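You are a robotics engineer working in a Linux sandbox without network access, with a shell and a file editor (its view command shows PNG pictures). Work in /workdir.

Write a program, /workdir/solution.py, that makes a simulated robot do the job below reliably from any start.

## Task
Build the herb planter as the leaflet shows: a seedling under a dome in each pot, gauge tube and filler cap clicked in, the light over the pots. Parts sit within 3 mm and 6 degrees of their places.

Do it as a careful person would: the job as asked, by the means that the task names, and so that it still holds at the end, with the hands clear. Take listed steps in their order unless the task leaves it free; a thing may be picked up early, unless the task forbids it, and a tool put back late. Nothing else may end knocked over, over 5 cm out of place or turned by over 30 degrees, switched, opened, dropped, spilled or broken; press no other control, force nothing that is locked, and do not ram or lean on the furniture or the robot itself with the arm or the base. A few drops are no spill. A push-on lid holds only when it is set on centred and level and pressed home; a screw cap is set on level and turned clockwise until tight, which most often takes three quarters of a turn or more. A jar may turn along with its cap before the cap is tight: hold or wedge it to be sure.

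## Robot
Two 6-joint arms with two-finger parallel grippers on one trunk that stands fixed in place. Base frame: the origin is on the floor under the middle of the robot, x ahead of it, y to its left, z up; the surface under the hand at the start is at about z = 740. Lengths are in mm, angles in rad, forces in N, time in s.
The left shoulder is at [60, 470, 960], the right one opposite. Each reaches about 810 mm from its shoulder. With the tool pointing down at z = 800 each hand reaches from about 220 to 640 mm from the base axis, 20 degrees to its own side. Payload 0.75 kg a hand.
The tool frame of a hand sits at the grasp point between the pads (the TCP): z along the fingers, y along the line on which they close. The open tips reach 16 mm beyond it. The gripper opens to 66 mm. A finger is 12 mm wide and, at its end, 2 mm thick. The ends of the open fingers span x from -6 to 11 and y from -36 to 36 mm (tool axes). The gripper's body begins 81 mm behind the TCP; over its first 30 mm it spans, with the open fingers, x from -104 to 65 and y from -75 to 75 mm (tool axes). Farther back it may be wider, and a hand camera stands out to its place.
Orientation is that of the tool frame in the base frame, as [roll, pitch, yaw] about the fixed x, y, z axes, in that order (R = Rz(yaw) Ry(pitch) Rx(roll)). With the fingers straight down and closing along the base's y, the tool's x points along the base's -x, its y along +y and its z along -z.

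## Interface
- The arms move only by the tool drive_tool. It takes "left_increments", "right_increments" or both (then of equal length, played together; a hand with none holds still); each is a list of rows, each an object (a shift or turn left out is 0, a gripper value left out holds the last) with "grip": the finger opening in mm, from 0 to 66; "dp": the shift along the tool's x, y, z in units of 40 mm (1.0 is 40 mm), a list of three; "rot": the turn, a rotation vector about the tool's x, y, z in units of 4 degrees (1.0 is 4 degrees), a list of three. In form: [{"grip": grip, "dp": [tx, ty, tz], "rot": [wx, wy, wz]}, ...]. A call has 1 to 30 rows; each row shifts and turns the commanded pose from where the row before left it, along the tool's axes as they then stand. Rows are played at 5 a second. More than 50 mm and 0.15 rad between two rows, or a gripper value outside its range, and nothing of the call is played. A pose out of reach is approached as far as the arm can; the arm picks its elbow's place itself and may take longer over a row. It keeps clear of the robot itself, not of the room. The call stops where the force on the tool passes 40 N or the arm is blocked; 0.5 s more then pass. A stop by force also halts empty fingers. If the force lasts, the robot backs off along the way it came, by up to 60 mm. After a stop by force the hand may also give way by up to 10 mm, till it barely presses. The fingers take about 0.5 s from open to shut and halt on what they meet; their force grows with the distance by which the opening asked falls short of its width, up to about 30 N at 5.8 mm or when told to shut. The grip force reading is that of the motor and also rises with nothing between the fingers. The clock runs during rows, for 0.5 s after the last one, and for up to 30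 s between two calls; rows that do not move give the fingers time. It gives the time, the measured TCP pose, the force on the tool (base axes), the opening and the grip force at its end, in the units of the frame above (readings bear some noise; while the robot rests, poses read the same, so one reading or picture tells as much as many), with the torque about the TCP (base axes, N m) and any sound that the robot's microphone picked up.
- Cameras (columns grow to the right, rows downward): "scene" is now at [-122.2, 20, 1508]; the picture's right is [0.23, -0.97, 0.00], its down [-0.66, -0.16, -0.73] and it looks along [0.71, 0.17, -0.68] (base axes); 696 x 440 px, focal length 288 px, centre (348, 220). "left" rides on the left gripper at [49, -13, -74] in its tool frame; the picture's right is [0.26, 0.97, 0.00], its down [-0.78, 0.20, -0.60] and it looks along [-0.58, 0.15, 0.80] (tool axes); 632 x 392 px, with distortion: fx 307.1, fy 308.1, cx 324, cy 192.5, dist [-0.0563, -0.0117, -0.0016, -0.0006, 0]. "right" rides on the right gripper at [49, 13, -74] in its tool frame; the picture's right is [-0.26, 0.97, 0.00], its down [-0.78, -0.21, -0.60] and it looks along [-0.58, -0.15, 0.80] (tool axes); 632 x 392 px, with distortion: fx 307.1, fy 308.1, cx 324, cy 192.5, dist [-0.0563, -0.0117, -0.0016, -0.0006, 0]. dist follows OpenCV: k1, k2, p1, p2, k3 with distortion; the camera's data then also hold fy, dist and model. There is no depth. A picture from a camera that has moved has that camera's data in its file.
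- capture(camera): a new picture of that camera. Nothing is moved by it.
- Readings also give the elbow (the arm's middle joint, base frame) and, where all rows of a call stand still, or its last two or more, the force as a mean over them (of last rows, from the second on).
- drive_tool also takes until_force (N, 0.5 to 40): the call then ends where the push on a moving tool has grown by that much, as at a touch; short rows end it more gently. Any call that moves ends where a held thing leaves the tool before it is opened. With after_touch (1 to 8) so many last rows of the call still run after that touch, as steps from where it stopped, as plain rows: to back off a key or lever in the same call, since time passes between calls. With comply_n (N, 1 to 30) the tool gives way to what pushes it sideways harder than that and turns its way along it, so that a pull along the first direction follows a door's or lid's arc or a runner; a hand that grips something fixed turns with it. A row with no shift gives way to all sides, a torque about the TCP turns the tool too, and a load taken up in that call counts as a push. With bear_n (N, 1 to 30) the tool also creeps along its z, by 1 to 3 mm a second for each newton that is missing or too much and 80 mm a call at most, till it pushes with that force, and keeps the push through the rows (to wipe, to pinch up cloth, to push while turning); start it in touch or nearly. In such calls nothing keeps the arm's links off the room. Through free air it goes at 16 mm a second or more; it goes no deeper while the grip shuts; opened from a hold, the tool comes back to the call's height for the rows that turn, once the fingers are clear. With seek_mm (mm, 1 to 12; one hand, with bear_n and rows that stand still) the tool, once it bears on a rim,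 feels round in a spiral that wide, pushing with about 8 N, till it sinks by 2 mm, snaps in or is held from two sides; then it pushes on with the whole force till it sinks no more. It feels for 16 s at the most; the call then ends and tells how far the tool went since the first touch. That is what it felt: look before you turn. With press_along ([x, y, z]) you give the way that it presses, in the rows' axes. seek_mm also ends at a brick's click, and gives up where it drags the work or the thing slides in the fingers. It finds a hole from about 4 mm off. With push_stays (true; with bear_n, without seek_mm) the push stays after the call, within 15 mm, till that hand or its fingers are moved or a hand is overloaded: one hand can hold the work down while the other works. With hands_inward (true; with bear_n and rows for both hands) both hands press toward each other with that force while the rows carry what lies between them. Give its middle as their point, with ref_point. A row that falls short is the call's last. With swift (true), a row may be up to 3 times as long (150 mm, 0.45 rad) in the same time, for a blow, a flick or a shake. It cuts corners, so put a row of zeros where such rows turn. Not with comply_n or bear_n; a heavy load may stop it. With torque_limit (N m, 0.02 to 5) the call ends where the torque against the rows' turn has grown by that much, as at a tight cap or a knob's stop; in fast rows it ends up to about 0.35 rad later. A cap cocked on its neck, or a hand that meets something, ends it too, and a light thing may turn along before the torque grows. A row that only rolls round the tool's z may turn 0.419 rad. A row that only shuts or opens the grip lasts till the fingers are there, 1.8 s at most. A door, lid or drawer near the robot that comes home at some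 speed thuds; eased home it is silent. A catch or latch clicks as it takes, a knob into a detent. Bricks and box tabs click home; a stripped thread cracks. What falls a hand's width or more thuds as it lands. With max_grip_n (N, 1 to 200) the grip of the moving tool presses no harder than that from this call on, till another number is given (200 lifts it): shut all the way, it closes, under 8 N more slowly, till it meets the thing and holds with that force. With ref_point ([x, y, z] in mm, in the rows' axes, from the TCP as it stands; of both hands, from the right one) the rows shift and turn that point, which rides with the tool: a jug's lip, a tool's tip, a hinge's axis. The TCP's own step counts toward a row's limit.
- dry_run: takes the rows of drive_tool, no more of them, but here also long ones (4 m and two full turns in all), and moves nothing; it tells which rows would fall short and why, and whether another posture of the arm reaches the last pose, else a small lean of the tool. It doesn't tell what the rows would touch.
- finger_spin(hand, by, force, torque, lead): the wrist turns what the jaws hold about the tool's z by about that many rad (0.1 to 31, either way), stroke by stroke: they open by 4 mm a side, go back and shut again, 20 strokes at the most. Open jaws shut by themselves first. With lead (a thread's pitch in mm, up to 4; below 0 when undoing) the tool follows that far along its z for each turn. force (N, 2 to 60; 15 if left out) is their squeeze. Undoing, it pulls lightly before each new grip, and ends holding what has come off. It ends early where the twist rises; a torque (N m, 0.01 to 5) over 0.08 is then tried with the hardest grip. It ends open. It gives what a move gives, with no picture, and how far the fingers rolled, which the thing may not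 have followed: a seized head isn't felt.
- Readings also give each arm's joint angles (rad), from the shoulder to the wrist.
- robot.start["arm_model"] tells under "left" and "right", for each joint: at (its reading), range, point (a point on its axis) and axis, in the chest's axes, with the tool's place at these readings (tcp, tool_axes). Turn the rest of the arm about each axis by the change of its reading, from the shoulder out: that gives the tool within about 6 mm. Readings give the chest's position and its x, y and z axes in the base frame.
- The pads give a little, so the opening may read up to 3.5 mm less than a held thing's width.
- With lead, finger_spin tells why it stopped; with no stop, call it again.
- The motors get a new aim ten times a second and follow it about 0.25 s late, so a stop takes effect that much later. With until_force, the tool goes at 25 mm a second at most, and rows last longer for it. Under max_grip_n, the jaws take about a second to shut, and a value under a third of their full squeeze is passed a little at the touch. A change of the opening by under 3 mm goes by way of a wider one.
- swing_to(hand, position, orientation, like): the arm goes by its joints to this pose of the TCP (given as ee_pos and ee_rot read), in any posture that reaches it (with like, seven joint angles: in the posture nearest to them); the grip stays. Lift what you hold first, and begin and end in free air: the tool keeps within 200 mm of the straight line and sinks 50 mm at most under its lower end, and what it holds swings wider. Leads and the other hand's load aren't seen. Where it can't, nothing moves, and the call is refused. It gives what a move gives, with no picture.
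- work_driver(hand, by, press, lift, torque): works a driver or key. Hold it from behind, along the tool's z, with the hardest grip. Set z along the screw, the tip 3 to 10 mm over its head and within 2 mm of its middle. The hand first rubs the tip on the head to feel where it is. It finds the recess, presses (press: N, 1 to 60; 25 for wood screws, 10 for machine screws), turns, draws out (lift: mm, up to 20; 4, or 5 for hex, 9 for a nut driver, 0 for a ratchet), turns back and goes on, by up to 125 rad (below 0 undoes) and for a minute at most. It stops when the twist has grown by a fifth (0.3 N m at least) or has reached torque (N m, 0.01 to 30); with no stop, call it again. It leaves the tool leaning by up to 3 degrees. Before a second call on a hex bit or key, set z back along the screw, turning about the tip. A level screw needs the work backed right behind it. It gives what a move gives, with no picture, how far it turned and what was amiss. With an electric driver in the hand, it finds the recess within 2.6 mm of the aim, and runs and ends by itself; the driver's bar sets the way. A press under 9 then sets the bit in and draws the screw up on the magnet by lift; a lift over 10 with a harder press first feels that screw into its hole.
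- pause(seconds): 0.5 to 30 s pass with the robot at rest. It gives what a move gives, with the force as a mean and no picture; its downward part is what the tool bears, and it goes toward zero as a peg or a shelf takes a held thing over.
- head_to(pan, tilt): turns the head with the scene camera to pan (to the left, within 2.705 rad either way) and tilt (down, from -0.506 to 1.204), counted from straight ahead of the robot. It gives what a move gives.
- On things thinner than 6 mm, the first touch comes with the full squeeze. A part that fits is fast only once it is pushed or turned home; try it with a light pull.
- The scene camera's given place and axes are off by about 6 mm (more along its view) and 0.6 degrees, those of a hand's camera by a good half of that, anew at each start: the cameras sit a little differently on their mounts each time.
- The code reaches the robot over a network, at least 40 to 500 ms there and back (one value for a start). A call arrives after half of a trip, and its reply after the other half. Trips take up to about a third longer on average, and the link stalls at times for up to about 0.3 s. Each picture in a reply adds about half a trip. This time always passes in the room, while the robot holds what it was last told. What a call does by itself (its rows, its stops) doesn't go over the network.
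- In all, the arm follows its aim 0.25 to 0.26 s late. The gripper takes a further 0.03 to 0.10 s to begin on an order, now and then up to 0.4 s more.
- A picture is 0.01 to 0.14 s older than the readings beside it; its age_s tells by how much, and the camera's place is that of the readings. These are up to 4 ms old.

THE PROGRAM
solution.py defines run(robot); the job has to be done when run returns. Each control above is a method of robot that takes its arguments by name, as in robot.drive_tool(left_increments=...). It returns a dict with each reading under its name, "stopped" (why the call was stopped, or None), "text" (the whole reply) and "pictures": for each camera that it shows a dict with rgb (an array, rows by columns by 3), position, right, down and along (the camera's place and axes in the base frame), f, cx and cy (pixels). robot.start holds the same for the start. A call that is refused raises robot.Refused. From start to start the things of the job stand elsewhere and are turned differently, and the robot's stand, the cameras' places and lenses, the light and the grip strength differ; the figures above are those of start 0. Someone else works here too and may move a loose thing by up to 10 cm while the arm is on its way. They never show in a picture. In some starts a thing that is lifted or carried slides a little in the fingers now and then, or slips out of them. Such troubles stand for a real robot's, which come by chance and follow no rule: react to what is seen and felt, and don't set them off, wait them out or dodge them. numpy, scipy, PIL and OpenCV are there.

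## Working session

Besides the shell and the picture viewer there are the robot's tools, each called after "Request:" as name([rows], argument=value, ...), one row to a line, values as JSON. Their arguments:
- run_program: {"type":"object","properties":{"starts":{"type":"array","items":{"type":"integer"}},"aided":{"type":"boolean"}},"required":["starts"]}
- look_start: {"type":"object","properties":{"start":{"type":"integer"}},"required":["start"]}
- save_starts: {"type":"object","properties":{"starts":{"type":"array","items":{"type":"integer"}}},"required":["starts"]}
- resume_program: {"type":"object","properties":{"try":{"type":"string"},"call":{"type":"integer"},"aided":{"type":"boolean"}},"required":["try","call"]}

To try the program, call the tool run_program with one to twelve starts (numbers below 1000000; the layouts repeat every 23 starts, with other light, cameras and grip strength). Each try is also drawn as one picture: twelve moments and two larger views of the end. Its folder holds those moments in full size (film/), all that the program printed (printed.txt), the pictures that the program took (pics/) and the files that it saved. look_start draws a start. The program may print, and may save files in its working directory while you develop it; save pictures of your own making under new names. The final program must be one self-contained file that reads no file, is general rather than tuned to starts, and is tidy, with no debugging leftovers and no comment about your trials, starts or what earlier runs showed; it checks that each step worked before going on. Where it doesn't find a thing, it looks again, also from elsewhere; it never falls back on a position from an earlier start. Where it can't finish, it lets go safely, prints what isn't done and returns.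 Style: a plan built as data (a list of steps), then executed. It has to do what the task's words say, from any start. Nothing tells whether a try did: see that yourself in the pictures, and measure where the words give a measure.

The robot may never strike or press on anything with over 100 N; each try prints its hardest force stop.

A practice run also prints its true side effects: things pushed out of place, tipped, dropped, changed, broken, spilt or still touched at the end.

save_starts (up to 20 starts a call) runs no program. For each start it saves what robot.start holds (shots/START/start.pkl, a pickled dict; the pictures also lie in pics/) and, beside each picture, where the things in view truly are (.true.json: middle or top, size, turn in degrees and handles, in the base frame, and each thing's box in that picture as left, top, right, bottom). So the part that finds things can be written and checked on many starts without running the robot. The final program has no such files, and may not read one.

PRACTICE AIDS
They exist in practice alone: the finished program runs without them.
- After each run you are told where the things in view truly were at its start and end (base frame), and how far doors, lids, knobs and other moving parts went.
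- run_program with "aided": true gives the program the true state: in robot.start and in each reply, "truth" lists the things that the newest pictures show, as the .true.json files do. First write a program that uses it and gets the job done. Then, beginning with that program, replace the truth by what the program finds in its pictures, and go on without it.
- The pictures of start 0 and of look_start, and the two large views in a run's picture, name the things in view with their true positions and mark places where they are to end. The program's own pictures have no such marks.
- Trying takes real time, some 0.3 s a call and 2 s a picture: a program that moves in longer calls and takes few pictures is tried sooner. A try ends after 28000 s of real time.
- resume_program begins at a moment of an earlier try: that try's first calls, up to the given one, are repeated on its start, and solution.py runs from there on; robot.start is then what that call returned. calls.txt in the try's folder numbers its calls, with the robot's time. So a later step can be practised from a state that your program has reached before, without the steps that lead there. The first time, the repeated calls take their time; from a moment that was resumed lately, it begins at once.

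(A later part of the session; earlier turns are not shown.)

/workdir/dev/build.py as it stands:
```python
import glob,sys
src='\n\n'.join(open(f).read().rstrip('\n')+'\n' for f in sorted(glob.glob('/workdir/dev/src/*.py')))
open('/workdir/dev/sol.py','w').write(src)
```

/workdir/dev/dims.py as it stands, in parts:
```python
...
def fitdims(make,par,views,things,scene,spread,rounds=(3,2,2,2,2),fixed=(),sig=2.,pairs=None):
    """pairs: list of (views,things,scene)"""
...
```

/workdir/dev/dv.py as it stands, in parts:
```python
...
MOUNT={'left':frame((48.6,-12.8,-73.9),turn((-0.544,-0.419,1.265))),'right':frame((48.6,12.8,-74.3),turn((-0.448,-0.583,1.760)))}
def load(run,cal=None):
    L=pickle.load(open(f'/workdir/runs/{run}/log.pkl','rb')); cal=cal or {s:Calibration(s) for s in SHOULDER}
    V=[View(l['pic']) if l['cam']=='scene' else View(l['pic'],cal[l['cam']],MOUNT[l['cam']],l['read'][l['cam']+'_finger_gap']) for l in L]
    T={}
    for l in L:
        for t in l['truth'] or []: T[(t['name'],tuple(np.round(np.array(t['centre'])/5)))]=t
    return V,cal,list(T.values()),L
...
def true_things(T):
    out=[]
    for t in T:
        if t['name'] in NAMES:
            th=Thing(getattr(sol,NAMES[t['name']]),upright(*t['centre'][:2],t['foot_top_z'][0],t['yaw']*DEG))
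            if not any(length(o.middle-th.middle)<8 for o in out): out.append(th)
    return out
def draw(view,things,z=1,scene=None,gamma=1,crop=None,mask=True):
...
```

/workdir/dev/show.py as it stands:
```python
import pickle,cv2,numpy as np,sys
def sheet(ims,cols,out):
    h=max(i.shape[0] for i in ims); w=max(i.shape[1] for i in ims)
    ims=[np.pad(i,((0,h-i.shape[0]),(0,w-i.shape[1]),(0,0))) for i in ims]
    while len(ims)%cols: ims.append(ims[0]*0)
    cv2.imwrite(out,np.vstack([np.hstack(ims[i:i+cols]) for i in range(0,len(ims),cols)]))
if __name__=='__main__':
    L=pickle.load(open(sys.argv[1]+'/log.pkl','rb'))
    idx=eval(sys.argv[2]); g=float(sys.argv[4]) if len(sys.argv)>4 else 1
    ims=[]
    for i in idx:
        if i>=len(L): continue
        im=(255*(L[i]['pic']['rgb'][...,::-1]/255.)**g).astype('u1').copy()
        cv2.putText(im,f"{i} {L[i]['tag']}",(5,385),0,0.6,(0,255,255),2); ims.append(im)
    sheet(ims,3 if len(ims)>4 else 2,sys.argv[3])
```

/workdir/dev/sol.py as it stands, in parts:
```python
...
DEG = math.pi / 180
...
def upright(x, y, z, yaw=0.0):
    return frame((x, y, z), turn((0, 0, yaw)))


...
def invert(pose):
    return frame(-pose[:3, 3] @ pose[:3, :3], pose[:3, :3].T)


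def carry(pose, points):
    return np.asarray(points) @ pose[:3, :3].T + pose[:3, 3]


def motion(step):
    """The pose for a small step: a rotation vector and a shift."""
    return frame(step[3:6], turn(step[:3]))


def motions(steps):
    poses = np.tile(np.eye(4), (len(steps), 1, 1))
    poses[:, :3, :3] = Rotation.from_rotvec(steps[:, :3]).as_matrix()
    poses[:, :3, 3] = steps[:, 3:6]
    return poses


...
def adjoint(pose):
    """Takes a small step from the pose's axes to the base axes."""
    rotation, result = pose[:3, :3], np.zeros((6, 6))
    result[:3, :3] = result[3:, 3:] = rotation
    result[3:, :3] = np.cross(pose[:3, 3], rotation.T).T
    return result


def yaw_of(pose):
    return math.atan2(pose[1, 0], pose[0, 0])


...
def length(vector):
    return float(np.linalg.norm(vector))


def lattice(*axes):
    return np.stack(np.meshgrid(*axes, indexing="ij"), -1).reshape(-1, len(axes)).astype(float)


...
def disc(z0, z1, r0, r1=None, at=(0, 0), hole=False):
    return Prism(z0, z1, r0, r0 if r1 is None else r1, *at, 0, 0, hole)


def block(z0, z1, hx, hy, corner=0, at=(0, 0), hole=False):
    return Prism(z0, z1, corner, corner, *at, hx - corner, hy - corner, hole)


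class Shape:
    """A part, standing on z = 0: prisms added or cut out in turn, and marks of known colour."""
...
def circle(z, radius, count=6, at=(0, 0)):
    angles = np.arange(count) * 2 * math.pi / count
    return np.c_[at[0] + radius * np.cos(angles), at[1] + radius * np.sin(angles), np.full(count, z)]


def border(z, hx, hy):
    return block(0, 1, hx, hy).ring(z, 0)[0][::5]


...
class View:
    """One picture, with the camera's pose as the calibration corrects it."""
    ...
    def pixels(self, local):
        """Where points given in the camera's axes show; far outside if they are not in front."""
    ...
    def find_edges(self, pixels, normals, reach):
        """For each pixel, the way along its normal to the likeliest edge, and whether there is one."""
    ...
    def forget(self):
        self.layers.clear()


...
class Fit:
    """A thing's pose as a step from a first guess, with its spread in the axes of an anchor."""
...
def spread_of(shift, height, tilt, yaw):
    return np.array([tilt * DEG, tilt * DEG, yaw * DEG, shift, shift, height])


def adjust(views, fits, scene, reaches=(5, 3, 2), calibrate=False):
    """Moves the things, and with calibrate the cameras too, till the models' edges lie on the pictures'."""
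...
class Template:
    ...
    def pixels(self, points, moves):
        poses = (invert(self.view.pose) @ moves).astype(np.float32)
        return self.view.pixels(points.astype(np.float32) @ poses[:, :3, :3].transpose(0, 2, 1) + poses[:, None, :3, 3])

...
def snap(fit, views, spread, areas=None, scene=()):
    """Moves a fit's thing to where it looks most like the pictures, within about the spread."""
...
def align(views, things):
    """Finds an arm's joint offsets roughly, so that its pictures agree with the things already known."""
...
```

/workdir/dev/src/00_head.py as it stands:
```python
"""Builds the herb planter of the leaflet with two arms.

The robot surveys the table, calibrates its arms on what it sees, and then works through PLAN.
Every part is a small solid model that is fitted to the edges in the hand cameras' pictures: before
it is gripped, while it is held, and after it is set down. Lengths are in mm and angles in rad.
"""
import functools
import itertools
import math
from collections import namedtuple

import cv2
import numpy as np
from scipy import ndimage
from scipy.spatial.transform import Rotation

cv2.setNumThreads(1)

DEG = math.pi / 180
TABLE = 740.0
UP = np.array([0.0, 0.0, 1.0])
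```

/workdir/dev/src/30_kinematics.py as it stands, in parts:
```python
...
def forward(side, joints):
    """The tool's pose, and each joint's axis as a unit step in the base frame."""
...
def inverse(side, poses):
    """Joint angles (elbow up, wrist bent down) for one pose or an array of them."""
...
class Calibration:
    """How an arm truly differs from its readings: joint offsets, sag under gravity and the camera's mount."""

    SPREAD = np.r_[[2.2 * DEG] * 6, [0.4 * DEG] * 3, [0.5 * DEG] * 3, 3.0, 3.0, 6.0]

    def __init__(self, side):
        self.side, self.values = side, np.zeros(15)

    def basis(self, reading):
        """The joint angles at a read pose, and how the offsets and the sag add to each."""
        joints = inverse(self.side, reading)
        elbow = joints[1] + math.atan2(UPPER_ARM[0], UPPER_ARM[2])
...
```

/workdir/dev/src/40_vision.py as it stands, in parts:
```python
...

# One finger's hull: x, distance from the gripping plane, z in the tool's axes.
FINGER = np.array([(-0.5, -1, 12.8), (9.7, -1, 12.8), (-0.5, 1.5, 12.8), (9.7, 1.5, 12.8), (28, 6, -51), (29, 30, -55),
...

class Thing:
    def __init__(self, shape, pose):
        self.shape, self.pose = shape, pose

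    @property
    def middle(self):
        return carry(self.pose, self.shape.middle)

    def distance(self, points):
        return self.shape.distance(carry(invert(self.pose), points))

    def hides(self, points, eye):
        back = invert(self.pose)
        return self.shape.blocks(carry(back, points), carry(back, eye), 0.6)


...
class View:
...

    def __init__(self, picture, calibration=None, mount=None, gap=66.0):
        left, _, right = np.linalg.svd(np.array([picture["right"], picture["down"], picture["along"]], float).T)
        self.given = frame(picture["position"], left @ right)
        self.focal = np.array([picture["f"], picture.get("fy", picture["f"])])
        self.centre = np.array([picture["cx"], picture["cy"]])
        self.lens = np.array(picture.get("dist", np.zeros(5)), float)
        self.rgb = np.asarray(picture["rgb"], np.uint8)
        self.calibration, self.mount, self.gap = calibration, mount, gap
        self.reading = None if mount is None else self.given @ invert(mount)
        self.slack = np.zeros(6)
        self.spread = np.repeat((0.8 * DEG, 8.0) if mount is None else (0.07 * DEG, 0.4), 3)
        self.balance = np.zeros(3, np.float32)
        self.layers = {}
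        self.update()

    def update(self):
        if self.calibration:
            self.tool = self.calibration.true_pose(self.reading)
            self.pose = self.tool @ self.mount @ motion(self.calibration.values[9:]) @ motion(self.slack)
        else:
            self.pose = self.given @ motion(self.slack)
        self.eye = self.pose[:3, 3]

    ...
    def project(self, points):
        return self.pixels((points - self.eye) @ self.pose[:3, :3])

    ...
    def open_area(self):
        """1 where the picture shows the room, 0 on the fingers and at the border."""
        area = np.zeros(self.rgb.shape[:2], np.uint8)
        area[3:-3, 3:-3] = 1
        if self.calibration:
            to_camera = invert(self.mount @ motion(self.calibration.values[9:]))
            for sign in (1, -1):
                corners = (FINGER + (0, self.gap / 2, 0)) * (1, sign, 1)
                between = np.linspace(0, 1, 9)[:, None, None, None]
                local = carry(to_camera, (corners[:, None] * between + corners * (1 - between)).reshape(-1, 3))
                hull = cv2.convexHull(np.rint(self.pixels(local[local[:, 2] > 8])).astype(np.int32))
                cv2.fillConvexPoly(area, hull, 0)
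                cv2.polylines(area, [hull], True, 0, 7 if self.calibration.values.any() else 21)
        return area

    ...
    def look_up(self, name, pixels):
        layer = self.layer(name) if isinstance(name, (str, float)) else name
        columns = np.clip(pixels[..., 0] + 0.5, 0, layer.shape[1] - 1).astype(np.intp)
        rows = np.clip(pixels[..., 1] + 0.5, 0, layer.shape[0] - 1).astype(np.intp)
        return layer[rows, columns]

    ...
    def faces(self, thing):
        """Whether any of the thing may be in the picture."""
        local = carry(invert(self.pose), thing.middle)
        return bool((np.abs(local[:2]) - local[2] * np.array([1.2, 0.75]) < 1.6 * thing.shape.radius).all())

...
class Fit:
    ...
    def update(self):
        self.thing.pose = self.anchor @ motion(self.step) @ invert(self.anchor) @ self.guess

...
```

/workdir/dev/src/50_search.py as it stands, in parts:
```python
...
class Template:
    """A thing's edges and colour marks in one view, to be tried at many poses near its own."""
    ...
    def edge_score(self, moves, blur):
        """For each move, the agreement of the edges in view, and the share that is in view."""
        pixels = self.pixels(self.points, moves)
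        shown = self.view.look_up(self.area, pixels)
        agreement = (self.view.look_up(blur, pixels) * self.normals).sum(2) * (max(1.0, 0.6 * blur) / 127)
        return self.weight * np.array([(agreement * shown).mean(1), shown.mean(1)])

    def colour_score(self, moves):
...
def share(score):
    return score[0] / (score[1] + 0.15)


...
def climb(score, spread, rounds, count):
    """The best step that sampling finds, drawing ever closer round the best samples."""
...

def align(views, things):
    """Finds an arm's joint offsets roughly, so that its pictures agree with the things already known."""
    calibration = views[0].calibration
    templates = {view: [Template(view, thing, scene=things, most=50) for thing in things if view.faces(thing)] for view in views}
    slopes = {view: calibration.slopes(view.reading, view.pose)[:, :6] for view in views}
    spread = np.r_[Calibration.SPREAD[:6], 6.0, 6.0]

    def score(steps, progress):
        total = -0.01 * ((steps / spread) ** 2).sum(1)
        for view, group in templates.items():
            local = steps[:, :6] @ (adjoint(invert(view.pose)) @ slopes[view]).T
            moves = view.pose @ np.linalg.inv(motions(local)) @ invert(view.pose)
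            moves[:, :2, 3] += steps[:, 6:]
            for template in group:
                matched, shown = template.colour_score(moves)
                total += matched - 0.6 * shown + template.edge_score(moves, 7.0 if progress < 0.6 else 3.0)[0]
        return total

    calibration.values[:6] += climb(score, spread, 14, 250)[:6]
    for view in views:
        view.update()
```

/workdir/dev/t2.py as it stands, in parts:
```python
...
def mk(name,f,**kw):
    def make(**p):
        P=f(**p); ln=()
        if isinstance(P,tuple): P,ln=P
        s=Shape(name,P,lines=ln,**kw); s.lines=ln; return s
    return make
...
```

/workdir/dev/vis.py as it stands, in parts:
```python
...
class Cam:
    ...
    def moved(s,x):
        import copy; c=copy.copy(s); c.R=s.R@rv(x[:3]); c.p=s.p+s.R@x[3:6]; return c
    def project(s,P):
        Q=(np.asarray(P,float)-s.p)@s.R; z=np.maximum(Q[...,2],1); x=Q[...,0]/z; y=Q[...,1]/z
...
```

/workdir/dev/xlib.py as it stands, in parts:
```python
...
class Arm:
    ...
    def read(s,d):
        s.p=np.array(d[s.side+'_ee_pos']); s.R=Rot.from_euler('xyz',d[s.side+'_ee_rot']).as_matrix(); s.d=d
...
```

View /tmp/a.png

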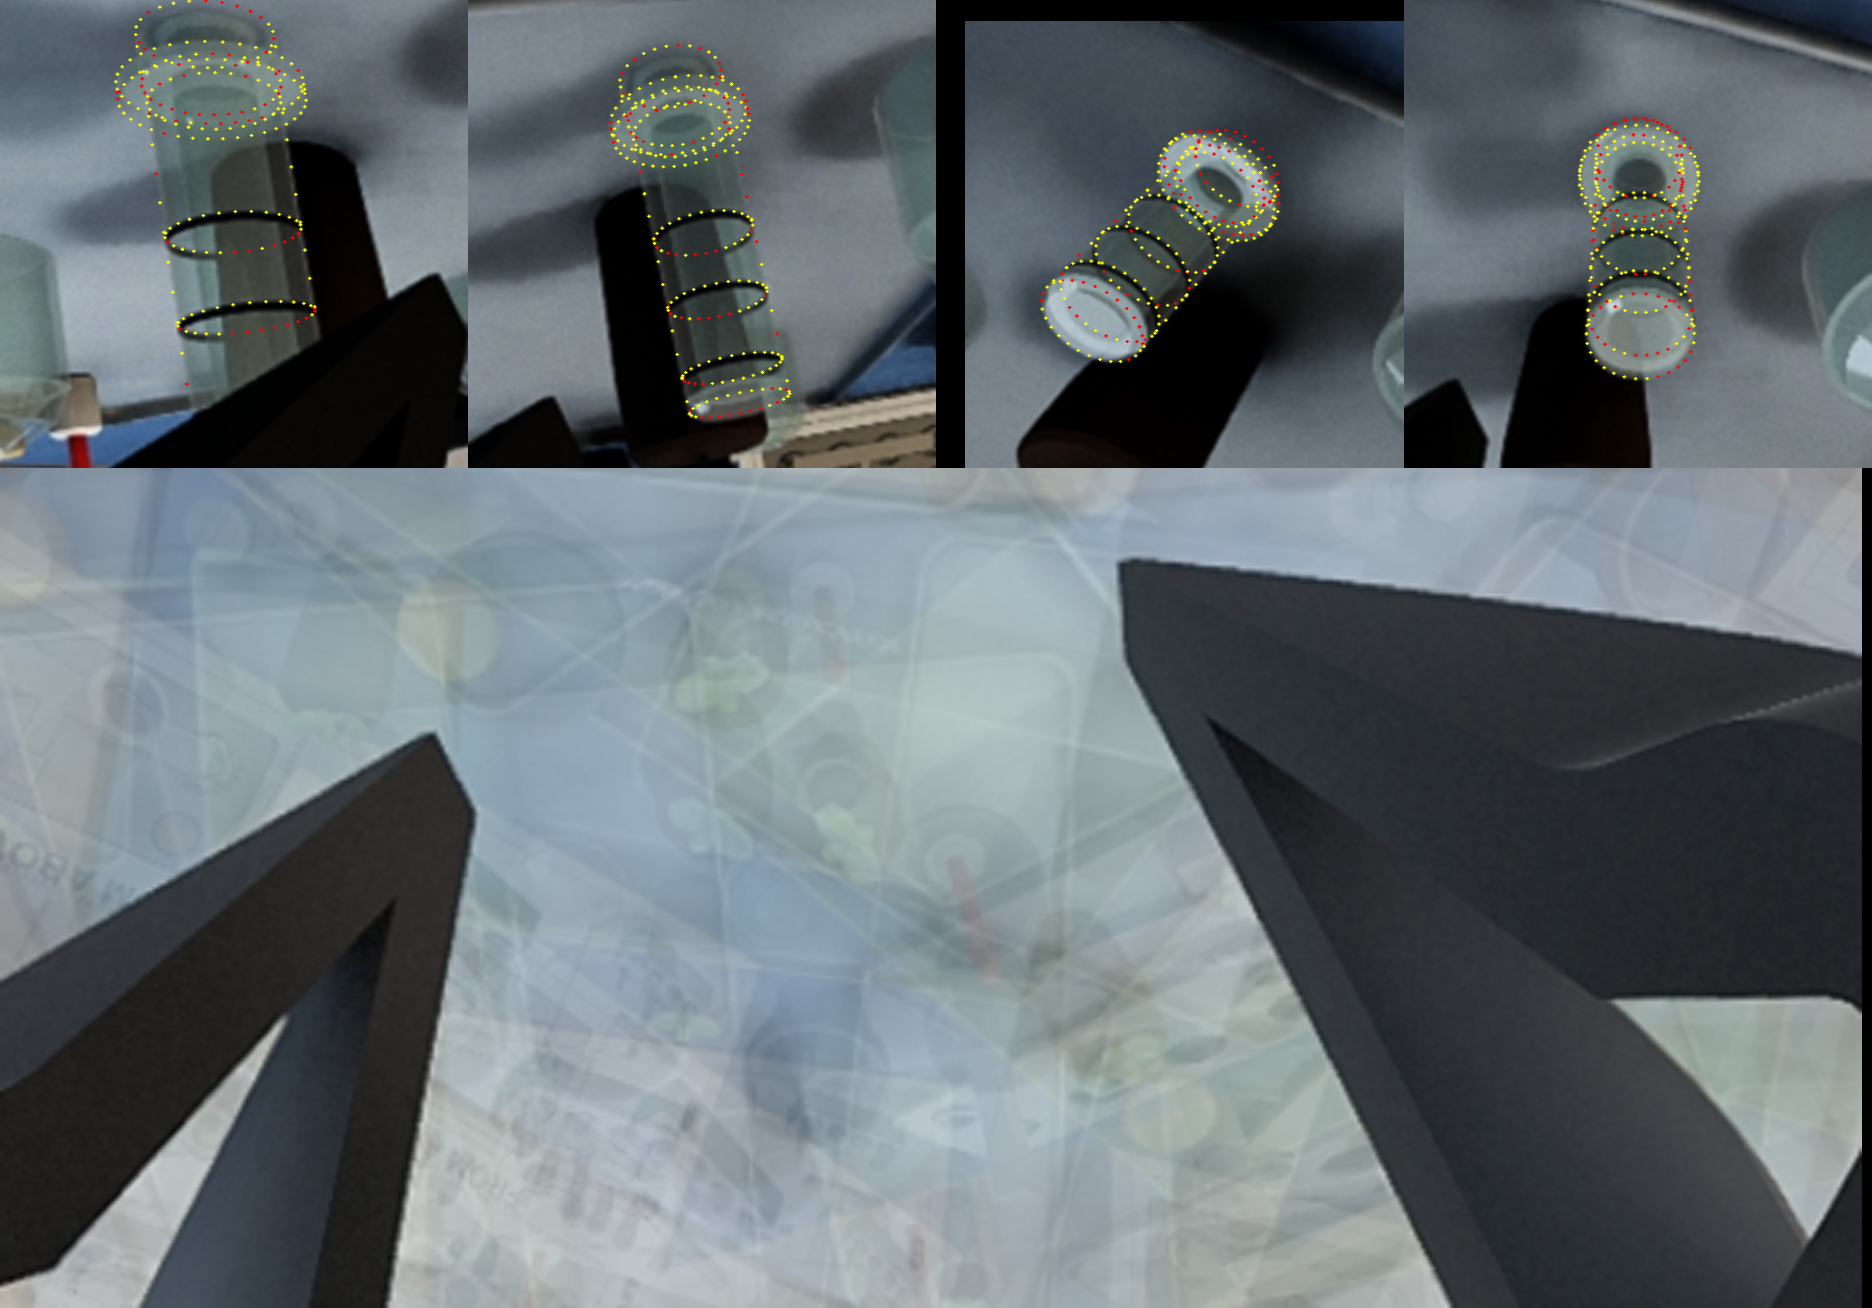

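```bash
cd /workdir/dev; cat > src/25_parts.py <<'E'
HOLES = [(x, -22.0) for x in (-108.0, -36.0, 36.0, 108.0)]
GAUGE, FILLER, SOCKET = (112.0, 38.0), (-112.0, 38.0), (0.0, 40.0)
PLATE = 14.0

TROUGH = Shape(
    "trough",
    [block(0, 60, 149.9, 63.9, 8), block(4.3, 60, 147.1, 61.1, 5.2, hole=True),
     disc(4.3, 42.5, 12.3, at=GAUGE), disc(4.3, 42.5, 9.4, at=GAUGE, hole=True)],
    marks=[("green", np.r_[border(8, 140, 54), border(54, 145, 59)])])
DECK = Shape(
    "deck",
    [block(9.5, PLATE, 150, 64, 9), *(disc(9.5, PLATE, 21.25, at=at, hole=True) for at in HOLES),
     disc(PLATE, 20.1, 12.8, at=GAUGE), disc(9.5, 20.1, 9.4, at=GAUGE, hole=True),
     disc(PLATE, 20.1, 16.3, at=FILLER), disc(9.5, 20.1, 12.85, at=FILLER, hole=True),
     block(PLATE, 38.5, 12.7, 12.7, at=SOCKET), block(PLATE, 38.5, 8.35, 8.35, at=SOCKET, hole=True)],
    marks=[("white", np.r_[lattice(np.linspace(-140, 140, 9), (-54, 10), [PLATE]), lattice((-70, -40, 40, 70), (36, 54), [PLATE])]),
           ("not white", np.vstack([circle(PLATE - 2, 9, 3, at) for at in HOLES]))])
POT = Shape(
    "pot",
    [disc(0, 42.7, 15.2, 20.9), disc(42.7, 53, 24.7), disc(2, 46, 13.5, 18.8, hole=True), disc(46, 53, 21.85, hole=True)],
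    marks=[("black", np.r_[circle(8, 12), circle(30, 15), circle(48, 20)])])
SEEDLING = Shape(
    "seedling", [disc(0, 56.3, 13.4, 16.2)], hidden=[disc(64, 71, 9)],
    marks=[("brown", np.r_[circle(6, 9), circle(25, 11)]), ("green", circle(67, 4))])
DOME = Shape("dome", [disc(0, 30.1, 20.8, 21.4), disc(30.1, 42.7, 21.4, 9.65)], clear=True)
TUBE = Shape("tube", [disc(0, 7.6, 8.9), disc(7.6, 10.1, 11.95), disc(10.1, 59.2, 8.5)], clear=True,
             lines=[(z + side, 8.55) for z in (28.6, 40.6, 52.6) for side in (-0.5, 0.5)])
CAP = Shape("cap", [disc(0, 8, 12.2), disc(8, 18.3, 17.2)], marks=[("orange", np.r_[circle(16, 13), circle(16, 4, 3)])])
FLOAT = Shape("float", [disc(0, 23.3, 8.65), disc(23.3, 88.3, 2.75)], marks=[("red", lattice([0], [0], np.linspace(44, 84, 6)))])
POST = Shape("post", [block(0, 130, 8, 8)])
LAMP = Shape(
    "lamp",
    [block(0, 26, 12.5, 12.5), block(8, 18, 8, 20, at=(0, -31)), block(0, 18, 115, 14, at=(0, -62))],
    marks=[("white", np.r_[lattice(np.linspace(-105, 105, 9), [-62], [14]), lattice([0], (-36, -24, -4, 4), [18])])])
TRAY = Shape(
    "tray", [block(0, 16, 167, 130, 14), block(4, 16, 163, 126, 10, hole=True)],
    marks=[("not blue", border(10, 158, 121)), ("blue", border(0, 180, 143))])
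E
cat > t4.py <<'E'
from dv import *
out=[]
for s in range(23,35):
    V,cal,T,L=load(f'011_start{s}'); S=true_things(T)
    for side in cal: align([v for v in V if v.calibration is cal[side]],[t for t in S if t.shape in(TROUGH,DECK,POT)])
    F=[Fit(t,spread_of(.4,.3,2 if t.shape is DECK else .1,.4)) for t in S]
    adjust(V,F,S,(10,7,5,3),True)
    for v in V: v.forget()
    adjust(V,F,S,(3,2,2),True)
    for side in cal:
        print(s,side[0],cal[side].values[:12]/DEG,cal[side].values[12:],np.array([f.support for f in F[:2]]))
        vs=[v for v in V if v.calibration is cal[side]]
        out.append((s,side,cal[side].values.copy(),np.mean([v.rgb for v in vs],0).astype('u1')))
    for v in V: v.forget()
    pickle.dump(([v.slack for v in V],cal,[(t.shape.name,t.pose) for t in S]),open(f'/tmp/cal{s}.pkl','wb'))
pickle.dump(out,open('/tmp/means.pkl','wb'))
E
time python3 t4.py
```

```text
23 l [-1.03 -0.39  0.65  2.86 -0.65  1.58  0.18  0.01  0.02  0.12 -0.09 -0.14] [-0.77 -0.25 -2.35] [0.72 0.88]
23 r [ 0.46 -0.62  0.72 -0.71 -1.21  1.14  0.14 -0.34 -0.   -0.07  0.16  0.15] [ 1.49 -3.49 -2.56] [0.72 0.88]
24 l [-0.99 -1.41  1.74  4.39 -2.72  3.55  0.61 -0.02 -0.18 -0.05  0.09 -0.27] [ 3.46 -1.75 -0.22] [0.83 0.68]
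24 r [-0.71 -0.41  0.94  2.3  -1.43 -0.6   0.21 -0.23  0.02  0.02  0.28  0.16] [ 0.28 -0.29 -3.8 ] [0.83 0.68]
25 l [ 1.48  1.12 -1.01 -4.75  0.91  0.5   0.14  0.06 -0.05  0.01  0.16  0.23] [-4.54  0.11 -7.1 ] [0.81 0.79]
25 r [ 0.1   0.67 -0.91 -0.92  1.51  2.18 -0.15  0.12  0.1  -0.11  0.06  0.07] [3.84 2.26 0.28] [0.81 0.79]
26 l [ 0.34 -0.57  1.29  0.24 -2.8  -2.12  0.65 -0.12 -0.52  0.04 -0.29 -0.18] [ 3.08  0.68 -3.5 ] [0.76 0.86]
26 r [-0.17  0.38 -0.72 -0.02  1.27  2.09 -0.43  0.01  0.02  0.33  0.27  0.3 ] [1.31 0.4  0.86] [0.76 0.86]
27 l [-0.04  0.72 -1.03 -0.81  1.61  2.89 -0.23  0.12  0.02  0.44  0.29  0.02] [ 0.26  2.57 -5.34] [0.68 0.89]
27 r [ 0.61 -0.61  1.61 -1.04 -3.42 -2.09 -0.09 -0.22 -0.4   0.04 -0.03 -0.17] [ 0.66  2.03 -4.52] [0.68 0.89]
28 l [-0.17  0.32 -0.44 -0.34  1.19  0.32  0.05  0.18  0.16  0.13  0.2   0.1 ] [ 0.86  3.15 -3.96] [0.85 0.81]
28 r [-0.    0.37 -0.69 -0.58  1.27  2.36 -0.5   0.26 -0.09  0.13  0.06  0.15] [ 1.57  3.23 -0.9 ] [0.85 0.81]
29 l [-0.38 -0.12  0.42  1.32 -0.58 -4.66  0.13 -0.11 -0.19 -0.46 -0.43 -0.01] [-0.35  4.65  8.29] [0.78 0.83]
29 r [-0.31  0.73 -0.89  0.17  1.24  3.39 -0.22  0.04 -0.04  0.17  0.06  0.24] [ 0.71  5.42 -2.67] [0.78 0.83]
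30 l [ 0.98 -0.18  0.16 -1.87 -0.99 -1.79  0.48 -0.05 -0.26  0.06  0.25  0.19] [ 3.63  2.58 -6.26] [0.74 0.86]
30 r [ 0.57  0.12  0.17 -1.47 -0.45  2.44  0.13  0.02 -0.03 -0.36  0.08  0.03] [ 5.74 -1.18 -5.76] [0.74 0.86]
31 l [ 0.97  0.35 -0.19 -2.61 -0.02 -0.43  0.06 -0.09 -0.15 -0.18 -0.11 -0.03] [-0.78 -3.33  0.75] [0.83 0.87]
31 r [-0.49 -0.01  0.25  1.43 -0.4  -0.72 -0.11 -0.17 -0.05  0.01  0.12  0.02] [0.81 0.03 0.87] [0.83 0.87]
32 l [-1.2   0.07 -0.1   2.79  0.47 -2.43 -0.16  0.02  0.1  -0.13 -0.05  0.08] [ 1.47  3.87 -0.39] [0.83 0.9 ]
32 r [-1.72 -0.28  0.62  4.27 -0.62 -1.58  0.11 -0.    0.21 -0.34 -0.16 -0.18] [-1.1   0.21 -3.02] [0.83 0.9 ]
33 l [-0.46  0.15 -0.31  0.83  0.63 -2.48 -0.25  0.05  0.02  0.38  0.18  0.39] [-3.39  0.51  4.43] [0.78 0.89]
33 r [-0.91 -0.53  1.06  3.11 -1.55  0.78  0.09 -0.36  0.06 -0.    0.08  0.05] [ 2.34 -1.89  8.99] [0.78 0.89]
34 l [ 1.58 -0.47  0.56 -3.45 -1.23  3.38 -0.11 -0.1   0.02  0.18 -0.13 -0.33] [0.44 0.41 4.32] [0.81 0.82]
34 r [-1.09  0.3  -0.55  2.48  1.08 -0.65 -0.22  0.14 -0.    0.08  0.32  0.31] [-3.67  1.69  0.22] [0.81 0.82]
real	1m2.930s
user	1m1.819s
sys	0m0.599s
```

```bash
cd /workdir/dev; cat > t5.py <<'E'
from dv import *
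from scipy.optimize import least_squares
D=pickle.load(open('/tmp/means.pkl','rb')); pic=pickle.load(open('/workdir/runs/011_start23/log.pkl','rb'))[1]['pic']
views=[]
for s,side,val,im in D:
    v=View({**pic,'rgb':cv2.cvtColor(np.minimum(im.max(2),70),cv2.COLOR_GRAY2RGB)}); v.side=side; v.m0=val[9:].copy(); v.m=val[9:].copy(); v.raw=im; views.append(v)
G=np.array([[-0.3,-1,12.6],[-21,4,-36],[-0.3,-1,12.6],[9.5,-1,12.6],[9.7,1,12.6],[21,18,-30.]])
ts=[np.linspace(.06,.9,16),np.linspace(.2,.8,5),np.linspace(.08,.9,16)]
def pts(G):
    P=[];T=[]
    for sg in(1,-1):
        for k,t in enumerate(ts):
            a,b=(G[2*k:2*k+2]+(0,33,0))*(1,sg,1); P.append(a+t[:,None]*(b-a)); T.append(np.tile((b-a)/length(b-a),(len(t),1)))
    return np.vstack(P),np.vstack(T)
def proj(v,m,P): return v.pixels(carry(invert(MOUNT[v.side]@motion(m)),P))
def unpack(x):
    g=G.copy(); g[0]=g[2]=x[0:3]; g[1,:2]=x[3:5]; g[3]=x[5:8]; g[4,:2]=x[8:10]; g[4,2]=x[7]; g[5,:2]=x[10:12]; return g
x=np.r_[G[0],G[1,:2],G[3],G[4,:2],G[5,:2]]; x0=x.copy()
for it,reach in enumerate((25,18,12,8,5,3,2,2)):
    P,T=pts(unpack(x)); Ms=[]
    for v in views:
        if it==5: v.rgb=v.raw; v.forget()
        u=proj(v,v.m,P); t=proj(v,v.m,P+.1*T)-u; n=t[:,::-1]*(1,-1); n/=np.linalg.norm(n,axis=1)[:,None]
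        if it<5:
            w=np.arange(-reach,reach+.1,.5); pr=cv2.remap(v.rgb[...,0].astype('f4'),(u[:,None]+w[:,None]*n[:,None]).astype('f4'),None,cv2.INTER_LINEAR,borderMode=cv2.BORDER_REPLICATE)
            g=abs(pr[:,4:]-pr[:,:-4])*(np.maximum(pr[:,4:],pr[:,:-4])>60); way=w[2:-2][(g*np.exp(-(w[2:-2]/reach)**2)).argmax(1)]; st=g.max(1)>10
        else: way,st=v.find_edges(u,n,reach)
        Ms.append((u+way[:,None]*n,n,(st>0)&(u>4).all(1)&(u<(627,387)).all(1)))
    sc=np.r_[[.25*DEG]*3,1.2,1.2,1.2]
    def res(y):
        P,_=pts(unpack(y[:12])); o=[(y[:12]-x0)/10]
        for v,m,(q,n,ok) in zip(views,y[12:].reshape(-1,6),Ms): o+=[((proj(v,v.m0+m*sc,P)-q)*n).sum(1)*ok/max(.4,reach/5),m*.7]
        return np.concatenate(o)
    r=least_squares(res,np.r_[x,np.concatenate([(v.m-v.m0)/sc for v in views])],loss='soft_l1',max_nfev=5); x=r.x[:12]
    for v,m in zip(views,r.x[12:].reshape(-1,6)): v.m=v.m0+m*sc
print(unpack(x),np.median(abs(r.fun))*.4)
d=np.array([(v.m-v.m0)/[DEG,DEG,DEG,1,1,1] for v in views]); print(d.mean(0),d.std(0),d[::2].mean(0),d[1::2].mean(0)); a=np.array([v.m/[DEG,DEG,DEG,1,1,1] for v in views]); print(a.mean(0),a.std(0))
ims=[]
for v in views[12:14]:
    im=v.raw[...,::-1].copy()
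    for u in proj(v,v.m,pts(unpack(x))[0]): cv2.circle(im,tuple(np.rint(u).astype(int).tolist()),1,(0,255,255),-1)
    ims.append(im)
sheet(ims,2,'/tmp/a.png')
E
time python3 t5.py
```

```text
[[ -0.32  -0.73  12.74]
 [-17.56   3.96 -36.  ]
 [ -0.32  -0.73  12.74]
 [  9.92  -0.58  13.01]
 [  9.15   1.25  13.01]
 [ 18.11  18.92 -30.  ]] 0.058900379913593384
[-0.    0.03  0.    0.    0.06 -0.07] [0.13 0.15 0.22 0.72 0.98 1.47] [-0.01  0.08 -0.03  0.09 -0.15 -0.24] [ 0.   -0.03  0.04 -0.08  0.26  0.11]
[ 0.01  0.09  0.05  0.73  0.96 -1.04] [0.2  0.18 0.2  2.19 2.02 4.26]
real	0m8.897s
user	0m7.912s
sys	0m0.191s
```

```bash
cd /workdir/dev; python3 - <<'E'
s=open('src/40_vision.py').read()
a=s.index("# One finger's hull"); b=s.index("class Thing:")
s=s[:a]+'''# One finger's hull: x, distance from the gripping plane, z in the tool's axes; and its three plain edges.
FINGER = np.array([(-0.32, -0.73, 12.74), (9.92, -0.58, 13.0), (9.15, 1.25, 13.0), (-22.9, 5.4, -51), (23.0, 28.6, -53.5),
                   (26, 6, -51), (-23, 28, -53), (21, 30, -76), (-21, 30, -76), (21, 7, -76), (-21, 7, -76)])
FINGER_EDGES = ((0, 3, 0.05, 0.7, 16), (0, 1, 0.2, 0.8, 5), (2, 4, 0.05, 0.6, 16))


def finger_corners(gap):
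    return [(FINGER + (0, gap / 2, 0)) * (1, sign, 1) for sign in (1, -1)]


class Fingers:
    """The open fingers as a shape in the tool's axes."""

    clear, marks, middle, radius = False, (), np.zeros(3), 60.0

    def __init__(self, gap):
        lines = [(corners[a], corners[b] - corners[a], np.linspace(*shares)[:, None])
                 for corners in finger_corners(gap) for a, b, *shares in FINGER_EDGES]
        self.points = np.vstack([start + shares * way for start, way, shares in lines])
        self.spans = np.vstack([(shares[1] - shares[0] + 0 * shares) * way for _, way, shares in lines])

    def edges(self, eye):
        return self.points, self.spans


'''+s[b:]
s=s.replace('''            for sign in (1, -1):
                corners = (FINGER + (0, self.gap / 2, 0)) * (1, sign, 1)
''','''            for corners in finger_corners(self.gap):
''').replace("0, 7 if self.calibration.values.any() else 21)","0, 7)")
s=s.replace("self.tool @ self.mount @ motion(self.calibration.values[9:]) @ motion(self.slack)","self.tool @ self.calibration.mount @ motion(self.slack)")
s=s.replace("invert(self.mount @ motion(self.calibration.values[9:]))","invert(self.calibration.mount)")
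s=s.replace("calibration=None, mount=None, gap","calibration=None, gap").replace('''self.calibration, self.mount, self.gap = calibration, mount, gap
        self.reading = None if mount is None else self.given @ invert(mount)''','''self.calibration, self.gap = calibration, gap
        self.reading = calibration and self.given @ invert(calibration.given_mount)''').replace("(0.8 * DEG, 8.0) if mount is None else (0.07 * DEG, 0.4)","(0.07 * DEG, 0.4) if calibration else (0.8 * DEG, 8.0)")
open('src/40_vision.py','w').write(s)
s=open('src/30_kinematics.py').read()
s=s.replace("[0.5 * DEG] * 3, 3.0, 3.0, 6.0]","[0.15 * DEG] * 3, [0.3] * 3]").replace('''    def __init__(self, side):
        self.side, self.values = side, np.zeros(15)
''','''    def __init__(self, side, given_mount):
        self.side, self.values = side, np.zeros(15)
        self.given_mount = self.seen_mount = given_mount

    @property
    def mount(self):
        return self.seen_mount @ motion(self.values[9:])
''')
open('src/30_kinematics.py','w').write(s)
s=open('src/50_search.py').read()
a=s.index("def align(")
s=s[:a]+'''def find_mount(views):
    """Finds where the camera sits on its hand from the fingers' outlines, which all its pictures share."""
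    calibration, blend = views[0].calibration, copy.copy(views[0])
    blend.rgb = np.mean([view.rgb for view in views], 0).astype(np.uint8)
    blend.calibration, blend.given, blend.layers = None, calibration.given_mount, {}
    blend.update()
    fingers, spread = Thing(Fingers(blend.gap), np.eye(4)), np.r_[[0.3 * DEG] * 3, 3.0, 3.0, 6.0]
    fit = Fit(fingers, spread, blend.pose)
    template = Template(blend, fingers)

    def score(steps, progress):
        moves = blend.pose @ motions(np.c_[0 * steps, steps]) @ invert(blend.pose)
        return template.edge_score(moves, 7.0 if progress < 0.5 else 3.0)[0]

    fit.step[3:] = climb(score, 1.3 * spread[3:], 8, 400)
    fit.update()
    adjust([blend], [fit], (), (8, 5, 3, 2, 2))
    if fit.support > 0.6:
        calibration.seen_mount = invert(fingers.pose) @ calibration.given_mount
    for view in views:
        view.forget()
        view.update()
    return fit.support


def align(views, things):
    """Finds an arm's joint offsets roughly, so that its pictures agree with the things already known."""
    calibration = views[0].calibration
    templates = {view: [Template(view, thing, scene=things, most=50) for thing in things if view.faces(thing)] for view in views}
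    tool, axes = forward(calibration.side, np.mean([inverse(calibration.side, view.reading) for view in views], 0))
    offsets = np.linalg.solve(axes, adjoint(tool))
    slopes = {view: adjoint(invert(view.pose)) @ calibration.slopes(view.reading, view.pose)[:, :6] @ offsets for view in views}
    spread = np.r_[[3 * DEG] * 3, [4.0] * 3, 7.0, 7.0]

    def score(steps, progress):
        total = -0.02 * ((steps / spread) ** 2).sum(1)
        for view, group in templates.items():
            moves = view.pose @ np.linalg.inv(motions(steps[:, :6] @ slopes[view].T)) @ invert(view.pose)
            moves[:, :2, 3] += steps[:, 6:]
            for template in group:
                matched, shown = template.colour_score(moves)
                total += matched - 0.6 * shown + template.edge_score(moves, 7.0 if progress < 0.6 else 3.0)[0]
        return total

    calibration.values[:6] += offsets @ climb(score, spread, 12, 250)[:6]
    for view in views:
        view.update()
'''
open('src/50_search.py','w').write(s)
s=open('src/00_head.py').read().replace("import functools","import copy\nimport functools"); open('src/00_head.py','w').write(s)
s=open('dv.py').read().replace("Calibration(s) for","Calibration(s,MOUNT[s]) for").replace("cal[l['cam']],MOUNT[l['cam']],","cal[l['cam']],")
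s+='''
def topdown(v,z,x0=200,x1=850,y0=-650,y1=750,res=1.5):
    X,Y=np.meshgrid(np.arange(x1,x0,-res),np.arange(y1,y0,-res),indexing='ij'); u=v.project(np.stack([X,Y,0*X+z],-1)).astype('f4')
    return cv2.remap(v.rgb[...,::-1],u,None,cv2.INTER_LINEAR),v.look_up('open',u)
def calibrated(s):
    V,cal,T,L=load(f'011_start{s}'); S=true_things(T)
    for side in cal:
        vs=[v for v in V if v.calibration is cal[side]]; sup=find_mount(vs); assert sup>.6,(s,side,sup)
        align(vs,[t for t in S if t.shape in(TROUGH,DECK,POT)])
    F=[Fit(t,spread_of(.4,.3,2 if t.shape is DECK else .1,.4)) for t in S]
    adjust(V,F,S,(10,7,5,3,2,2),True)
    for v in V: v.forget()
    return V,S,F
'''
open('dv.py','w').write(s)
E
cat > t6.py <<'E'
from dv import *
ims=[]
for s in (23,24,28,32):
    V,S,F=calibrated(s); print(s,[round(float(f.support),2) for f in F[:2]],np.abs([v.slack/[DEG,DEG,DEG,1,1,1] for v in V[1:]]).max(0))
    pickle.dump((V,[(t.shape.name,t.pose) for t in S]),open(f'/tmp/cal{s}.pkl','wb'))
    A=[topdown(v,756) for v in V[1:]]; st=np.array([np.where(m[...,None]>0,a,np.nan) for a,m in A],'f4')
    import warnings; warnings.simplefilter('ignore')
    im=np.nan_to_num(np.nanmedian(st,0)).astype('u1')
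    for y in range(-600,751,100): cv2.putText(im,str(y),(int((750-y)/1.5),430),0,.4,(0,255,255)); im[415:,min(932,int((750-y)/1.5))]=255
    for x in range(300,801,100): cv2.putText(im,str(x),(0,int((850-x)/1.5)),0,.4,(0,255,255)); im[int((850-x)/1.5),:30]=255
    ims.append(im)
ims+= [draw(V[3],[]),draw(V[13],[])]
sheet(ims,2,'/tmp/a.png')
E
time python3 t6.py
```

```text
23 [0.77, 0.87] [0.15 0.14 0.09 0.66 0.7  0.38]
24 [0.76, 0.69] [0.14 0.13 0.1  0.7  0.73 0.39]
28 [0.85, 0.79] [0.06 0.11 0.05 0.6  0.43 0.52]
32 [0.83, 0.9] [0.15 0.14 0.06 0.65 0.74 0.44]
real	0m24.222s
user	0m22.000s
sys	0m1.824s
```

View /tmp/a.png

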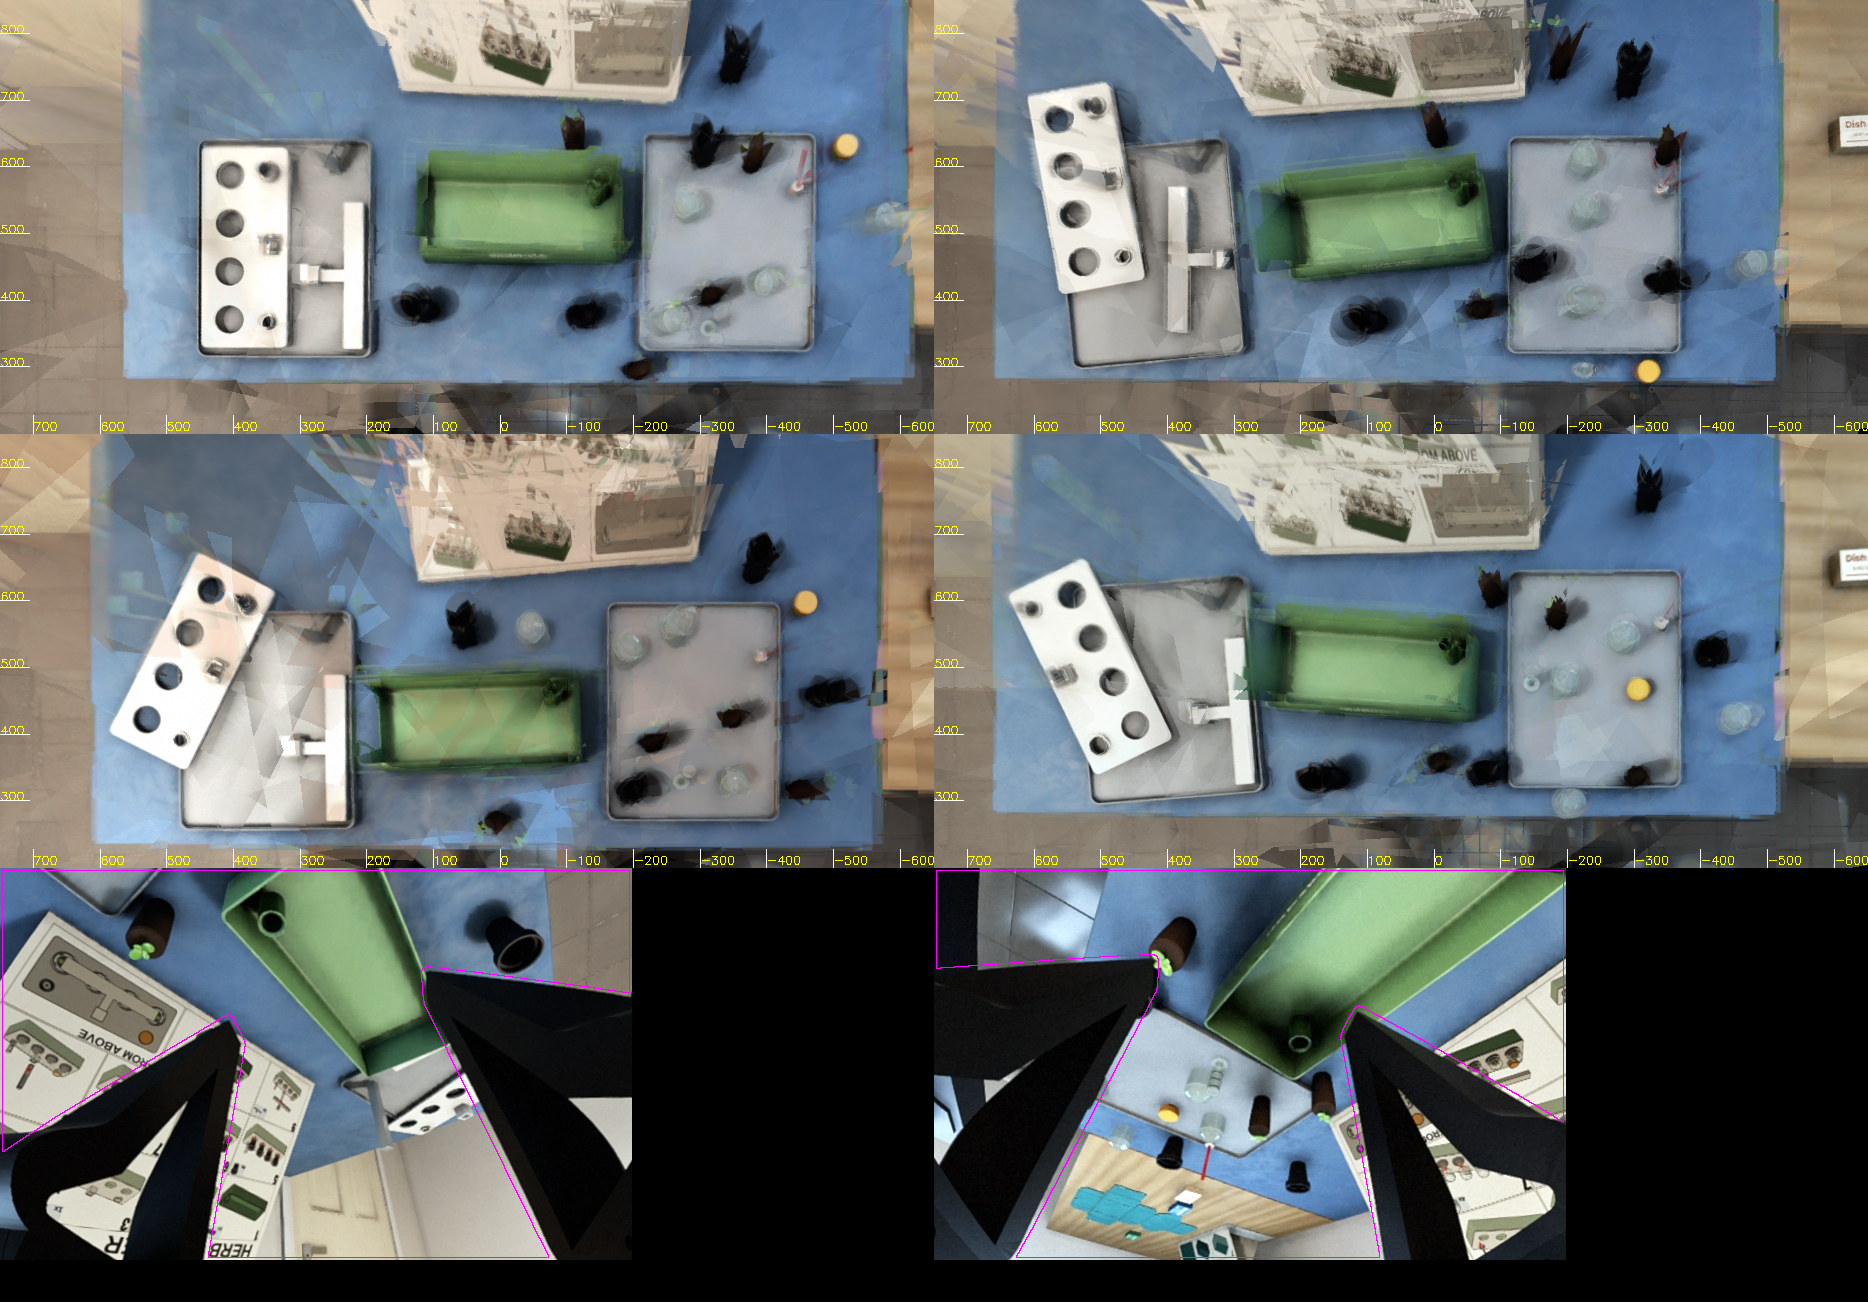

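```bash
cd /workdir/dev; cat > t7.py <<'E'
from t2 import *
def ld(s):
    V,S=pickle.load(open(f'/tmp/cal{s}.pkl','rb')); return V,[Thing(getattr(sol,n.upper()),p) for n,p in S]
G={s:ld(s) for s in (23,24,28,32)}
tr={23:[(477,322,0),(487,-341,0)],24:[(468,424,6),(483,-240,0)],28:[(421,349,0),(435,-290,0)],32:[(465,388,6),(483,-240,0)]}
lp={23:(436,284,0),24:(463,320,180),28:(379,312,0),32:(433,355,4)}
mt=mk('tray',lambda hx,hy,H,c,w:[block(0,H,hx,hy,c),block(4,H,hx-w,hy-w,c-w,hole=True)]); pt=dict(hx=162,hy=131,H=14,c=14,w=4)
ml=mk('lamp',lambda s,H,aw,a0,a1,bx,by,b0,b1,d:[block(0,H,s,s),block(a0,a1,aw,20,at=(0,-31)),block(b0,b1,bx,by,at=(0,-d))]); pl=dict(s=12.7,H=26,aw=8,a0=8,a1=19,bx=110,by=14,b0=0,b1=18,d=62)
P1=[];P2=[]
for s,(V,S) in G.items():
    ts=[Thing(mt(**pt),upright(x,y,740,a*DEG)) for x,y,a in tr[s]]; l=Thing(ml(**pl),upright(*lp[s][:2],744,lp[s][2]*DEG))
    for t in ts+[l]: snap(Fit(t,spread_of(5,1,1,1)),V[1:],spread_of(4,0,0,1.5),scene=S)
    P1.append((V[1:],ts,S+ts+[l])); P2.append((V[1:],[l],S+ts+[l]))
fitdims(mt,pt,0,0,0,spread_of(5,.1,.02,2),rounds=(4,3,2,2,2),pairs=P1,sig=4)
V,S=pickle.load(open('/tmp/close2.pkl','rb')); S=[Thing(getattr(sol,n.upper()),p) for n,p in S]; Lf=V['left']
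for v in Lf:
    c=v.calibration; c.given_mount=c.seen_mount=MOUNT['left']
l=Thing(P2[0][1][0].shape,P2[0][1][0].pose); P2.append((Lf,[l],S+[l]))
fitdims(ml,pl,0,0,0,spread_of(5,.1,.02,2),rounds=(7,5,4,3,3,2,2,2),pairs=P2,sig=4,fixed=('b0',))
print([np.r_[t.pose[:3,3],yaw_of(t.pose)/DEG] for p in P1 for t in p[1]])
ims=[draw(Lf[i],[l],3,crop=(carry(l.pose,(0,-35,10)),104),gamma=1.5) for i in (14,15,16)]+[draw(Lf[i],P1[0][1],3,crop=(p,104),gamma=1) for i,p in ((10,(630,440,750)),(17,(630,220,750)))]+[draw(G[24][0][12],P2[1][1],3,crop=(P2[1][1][0].middle,104),gamma=1.5)]
sheet(ims,3,'/tmp/a.png')
E
time python3 t7.py
```

```text
tray hx=162.32(0.03) hy=130.13(0.02) H=12.91(0.05) c=12.77(0.17) w=3.07(0.02) support 0.70
lamp s=12.87(0.02) H=27.36(0.10) aw=8.89(0.03) a0=10.40(0.21) a1=13.21(0.11) bx=109.68(0.07) by=14.75(0.03) b1=13.02(0.07) d=62.06(0.05) support 0.81
[array([479.18, 322.79, 740.09,  -0.21]), array([ 486.27, -342.69,  740.06,   -0.56]), array([470.9 , 427.71, 740.06,   5.41]), array([ 483.2 , -240.59,  740.05,   -0.52]), array([420.64, 353.79, 739.94,   0.34]), array([ 434.48, -289.95,  740.06,   -0.1 ]), array([467.44, 400.96, 740.07,   4.67]), array([ 483.54, -240.09,  739.98,   -0.06])]
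real	0m27.883s
user	0m26.980s
sys	0m0.574s
```

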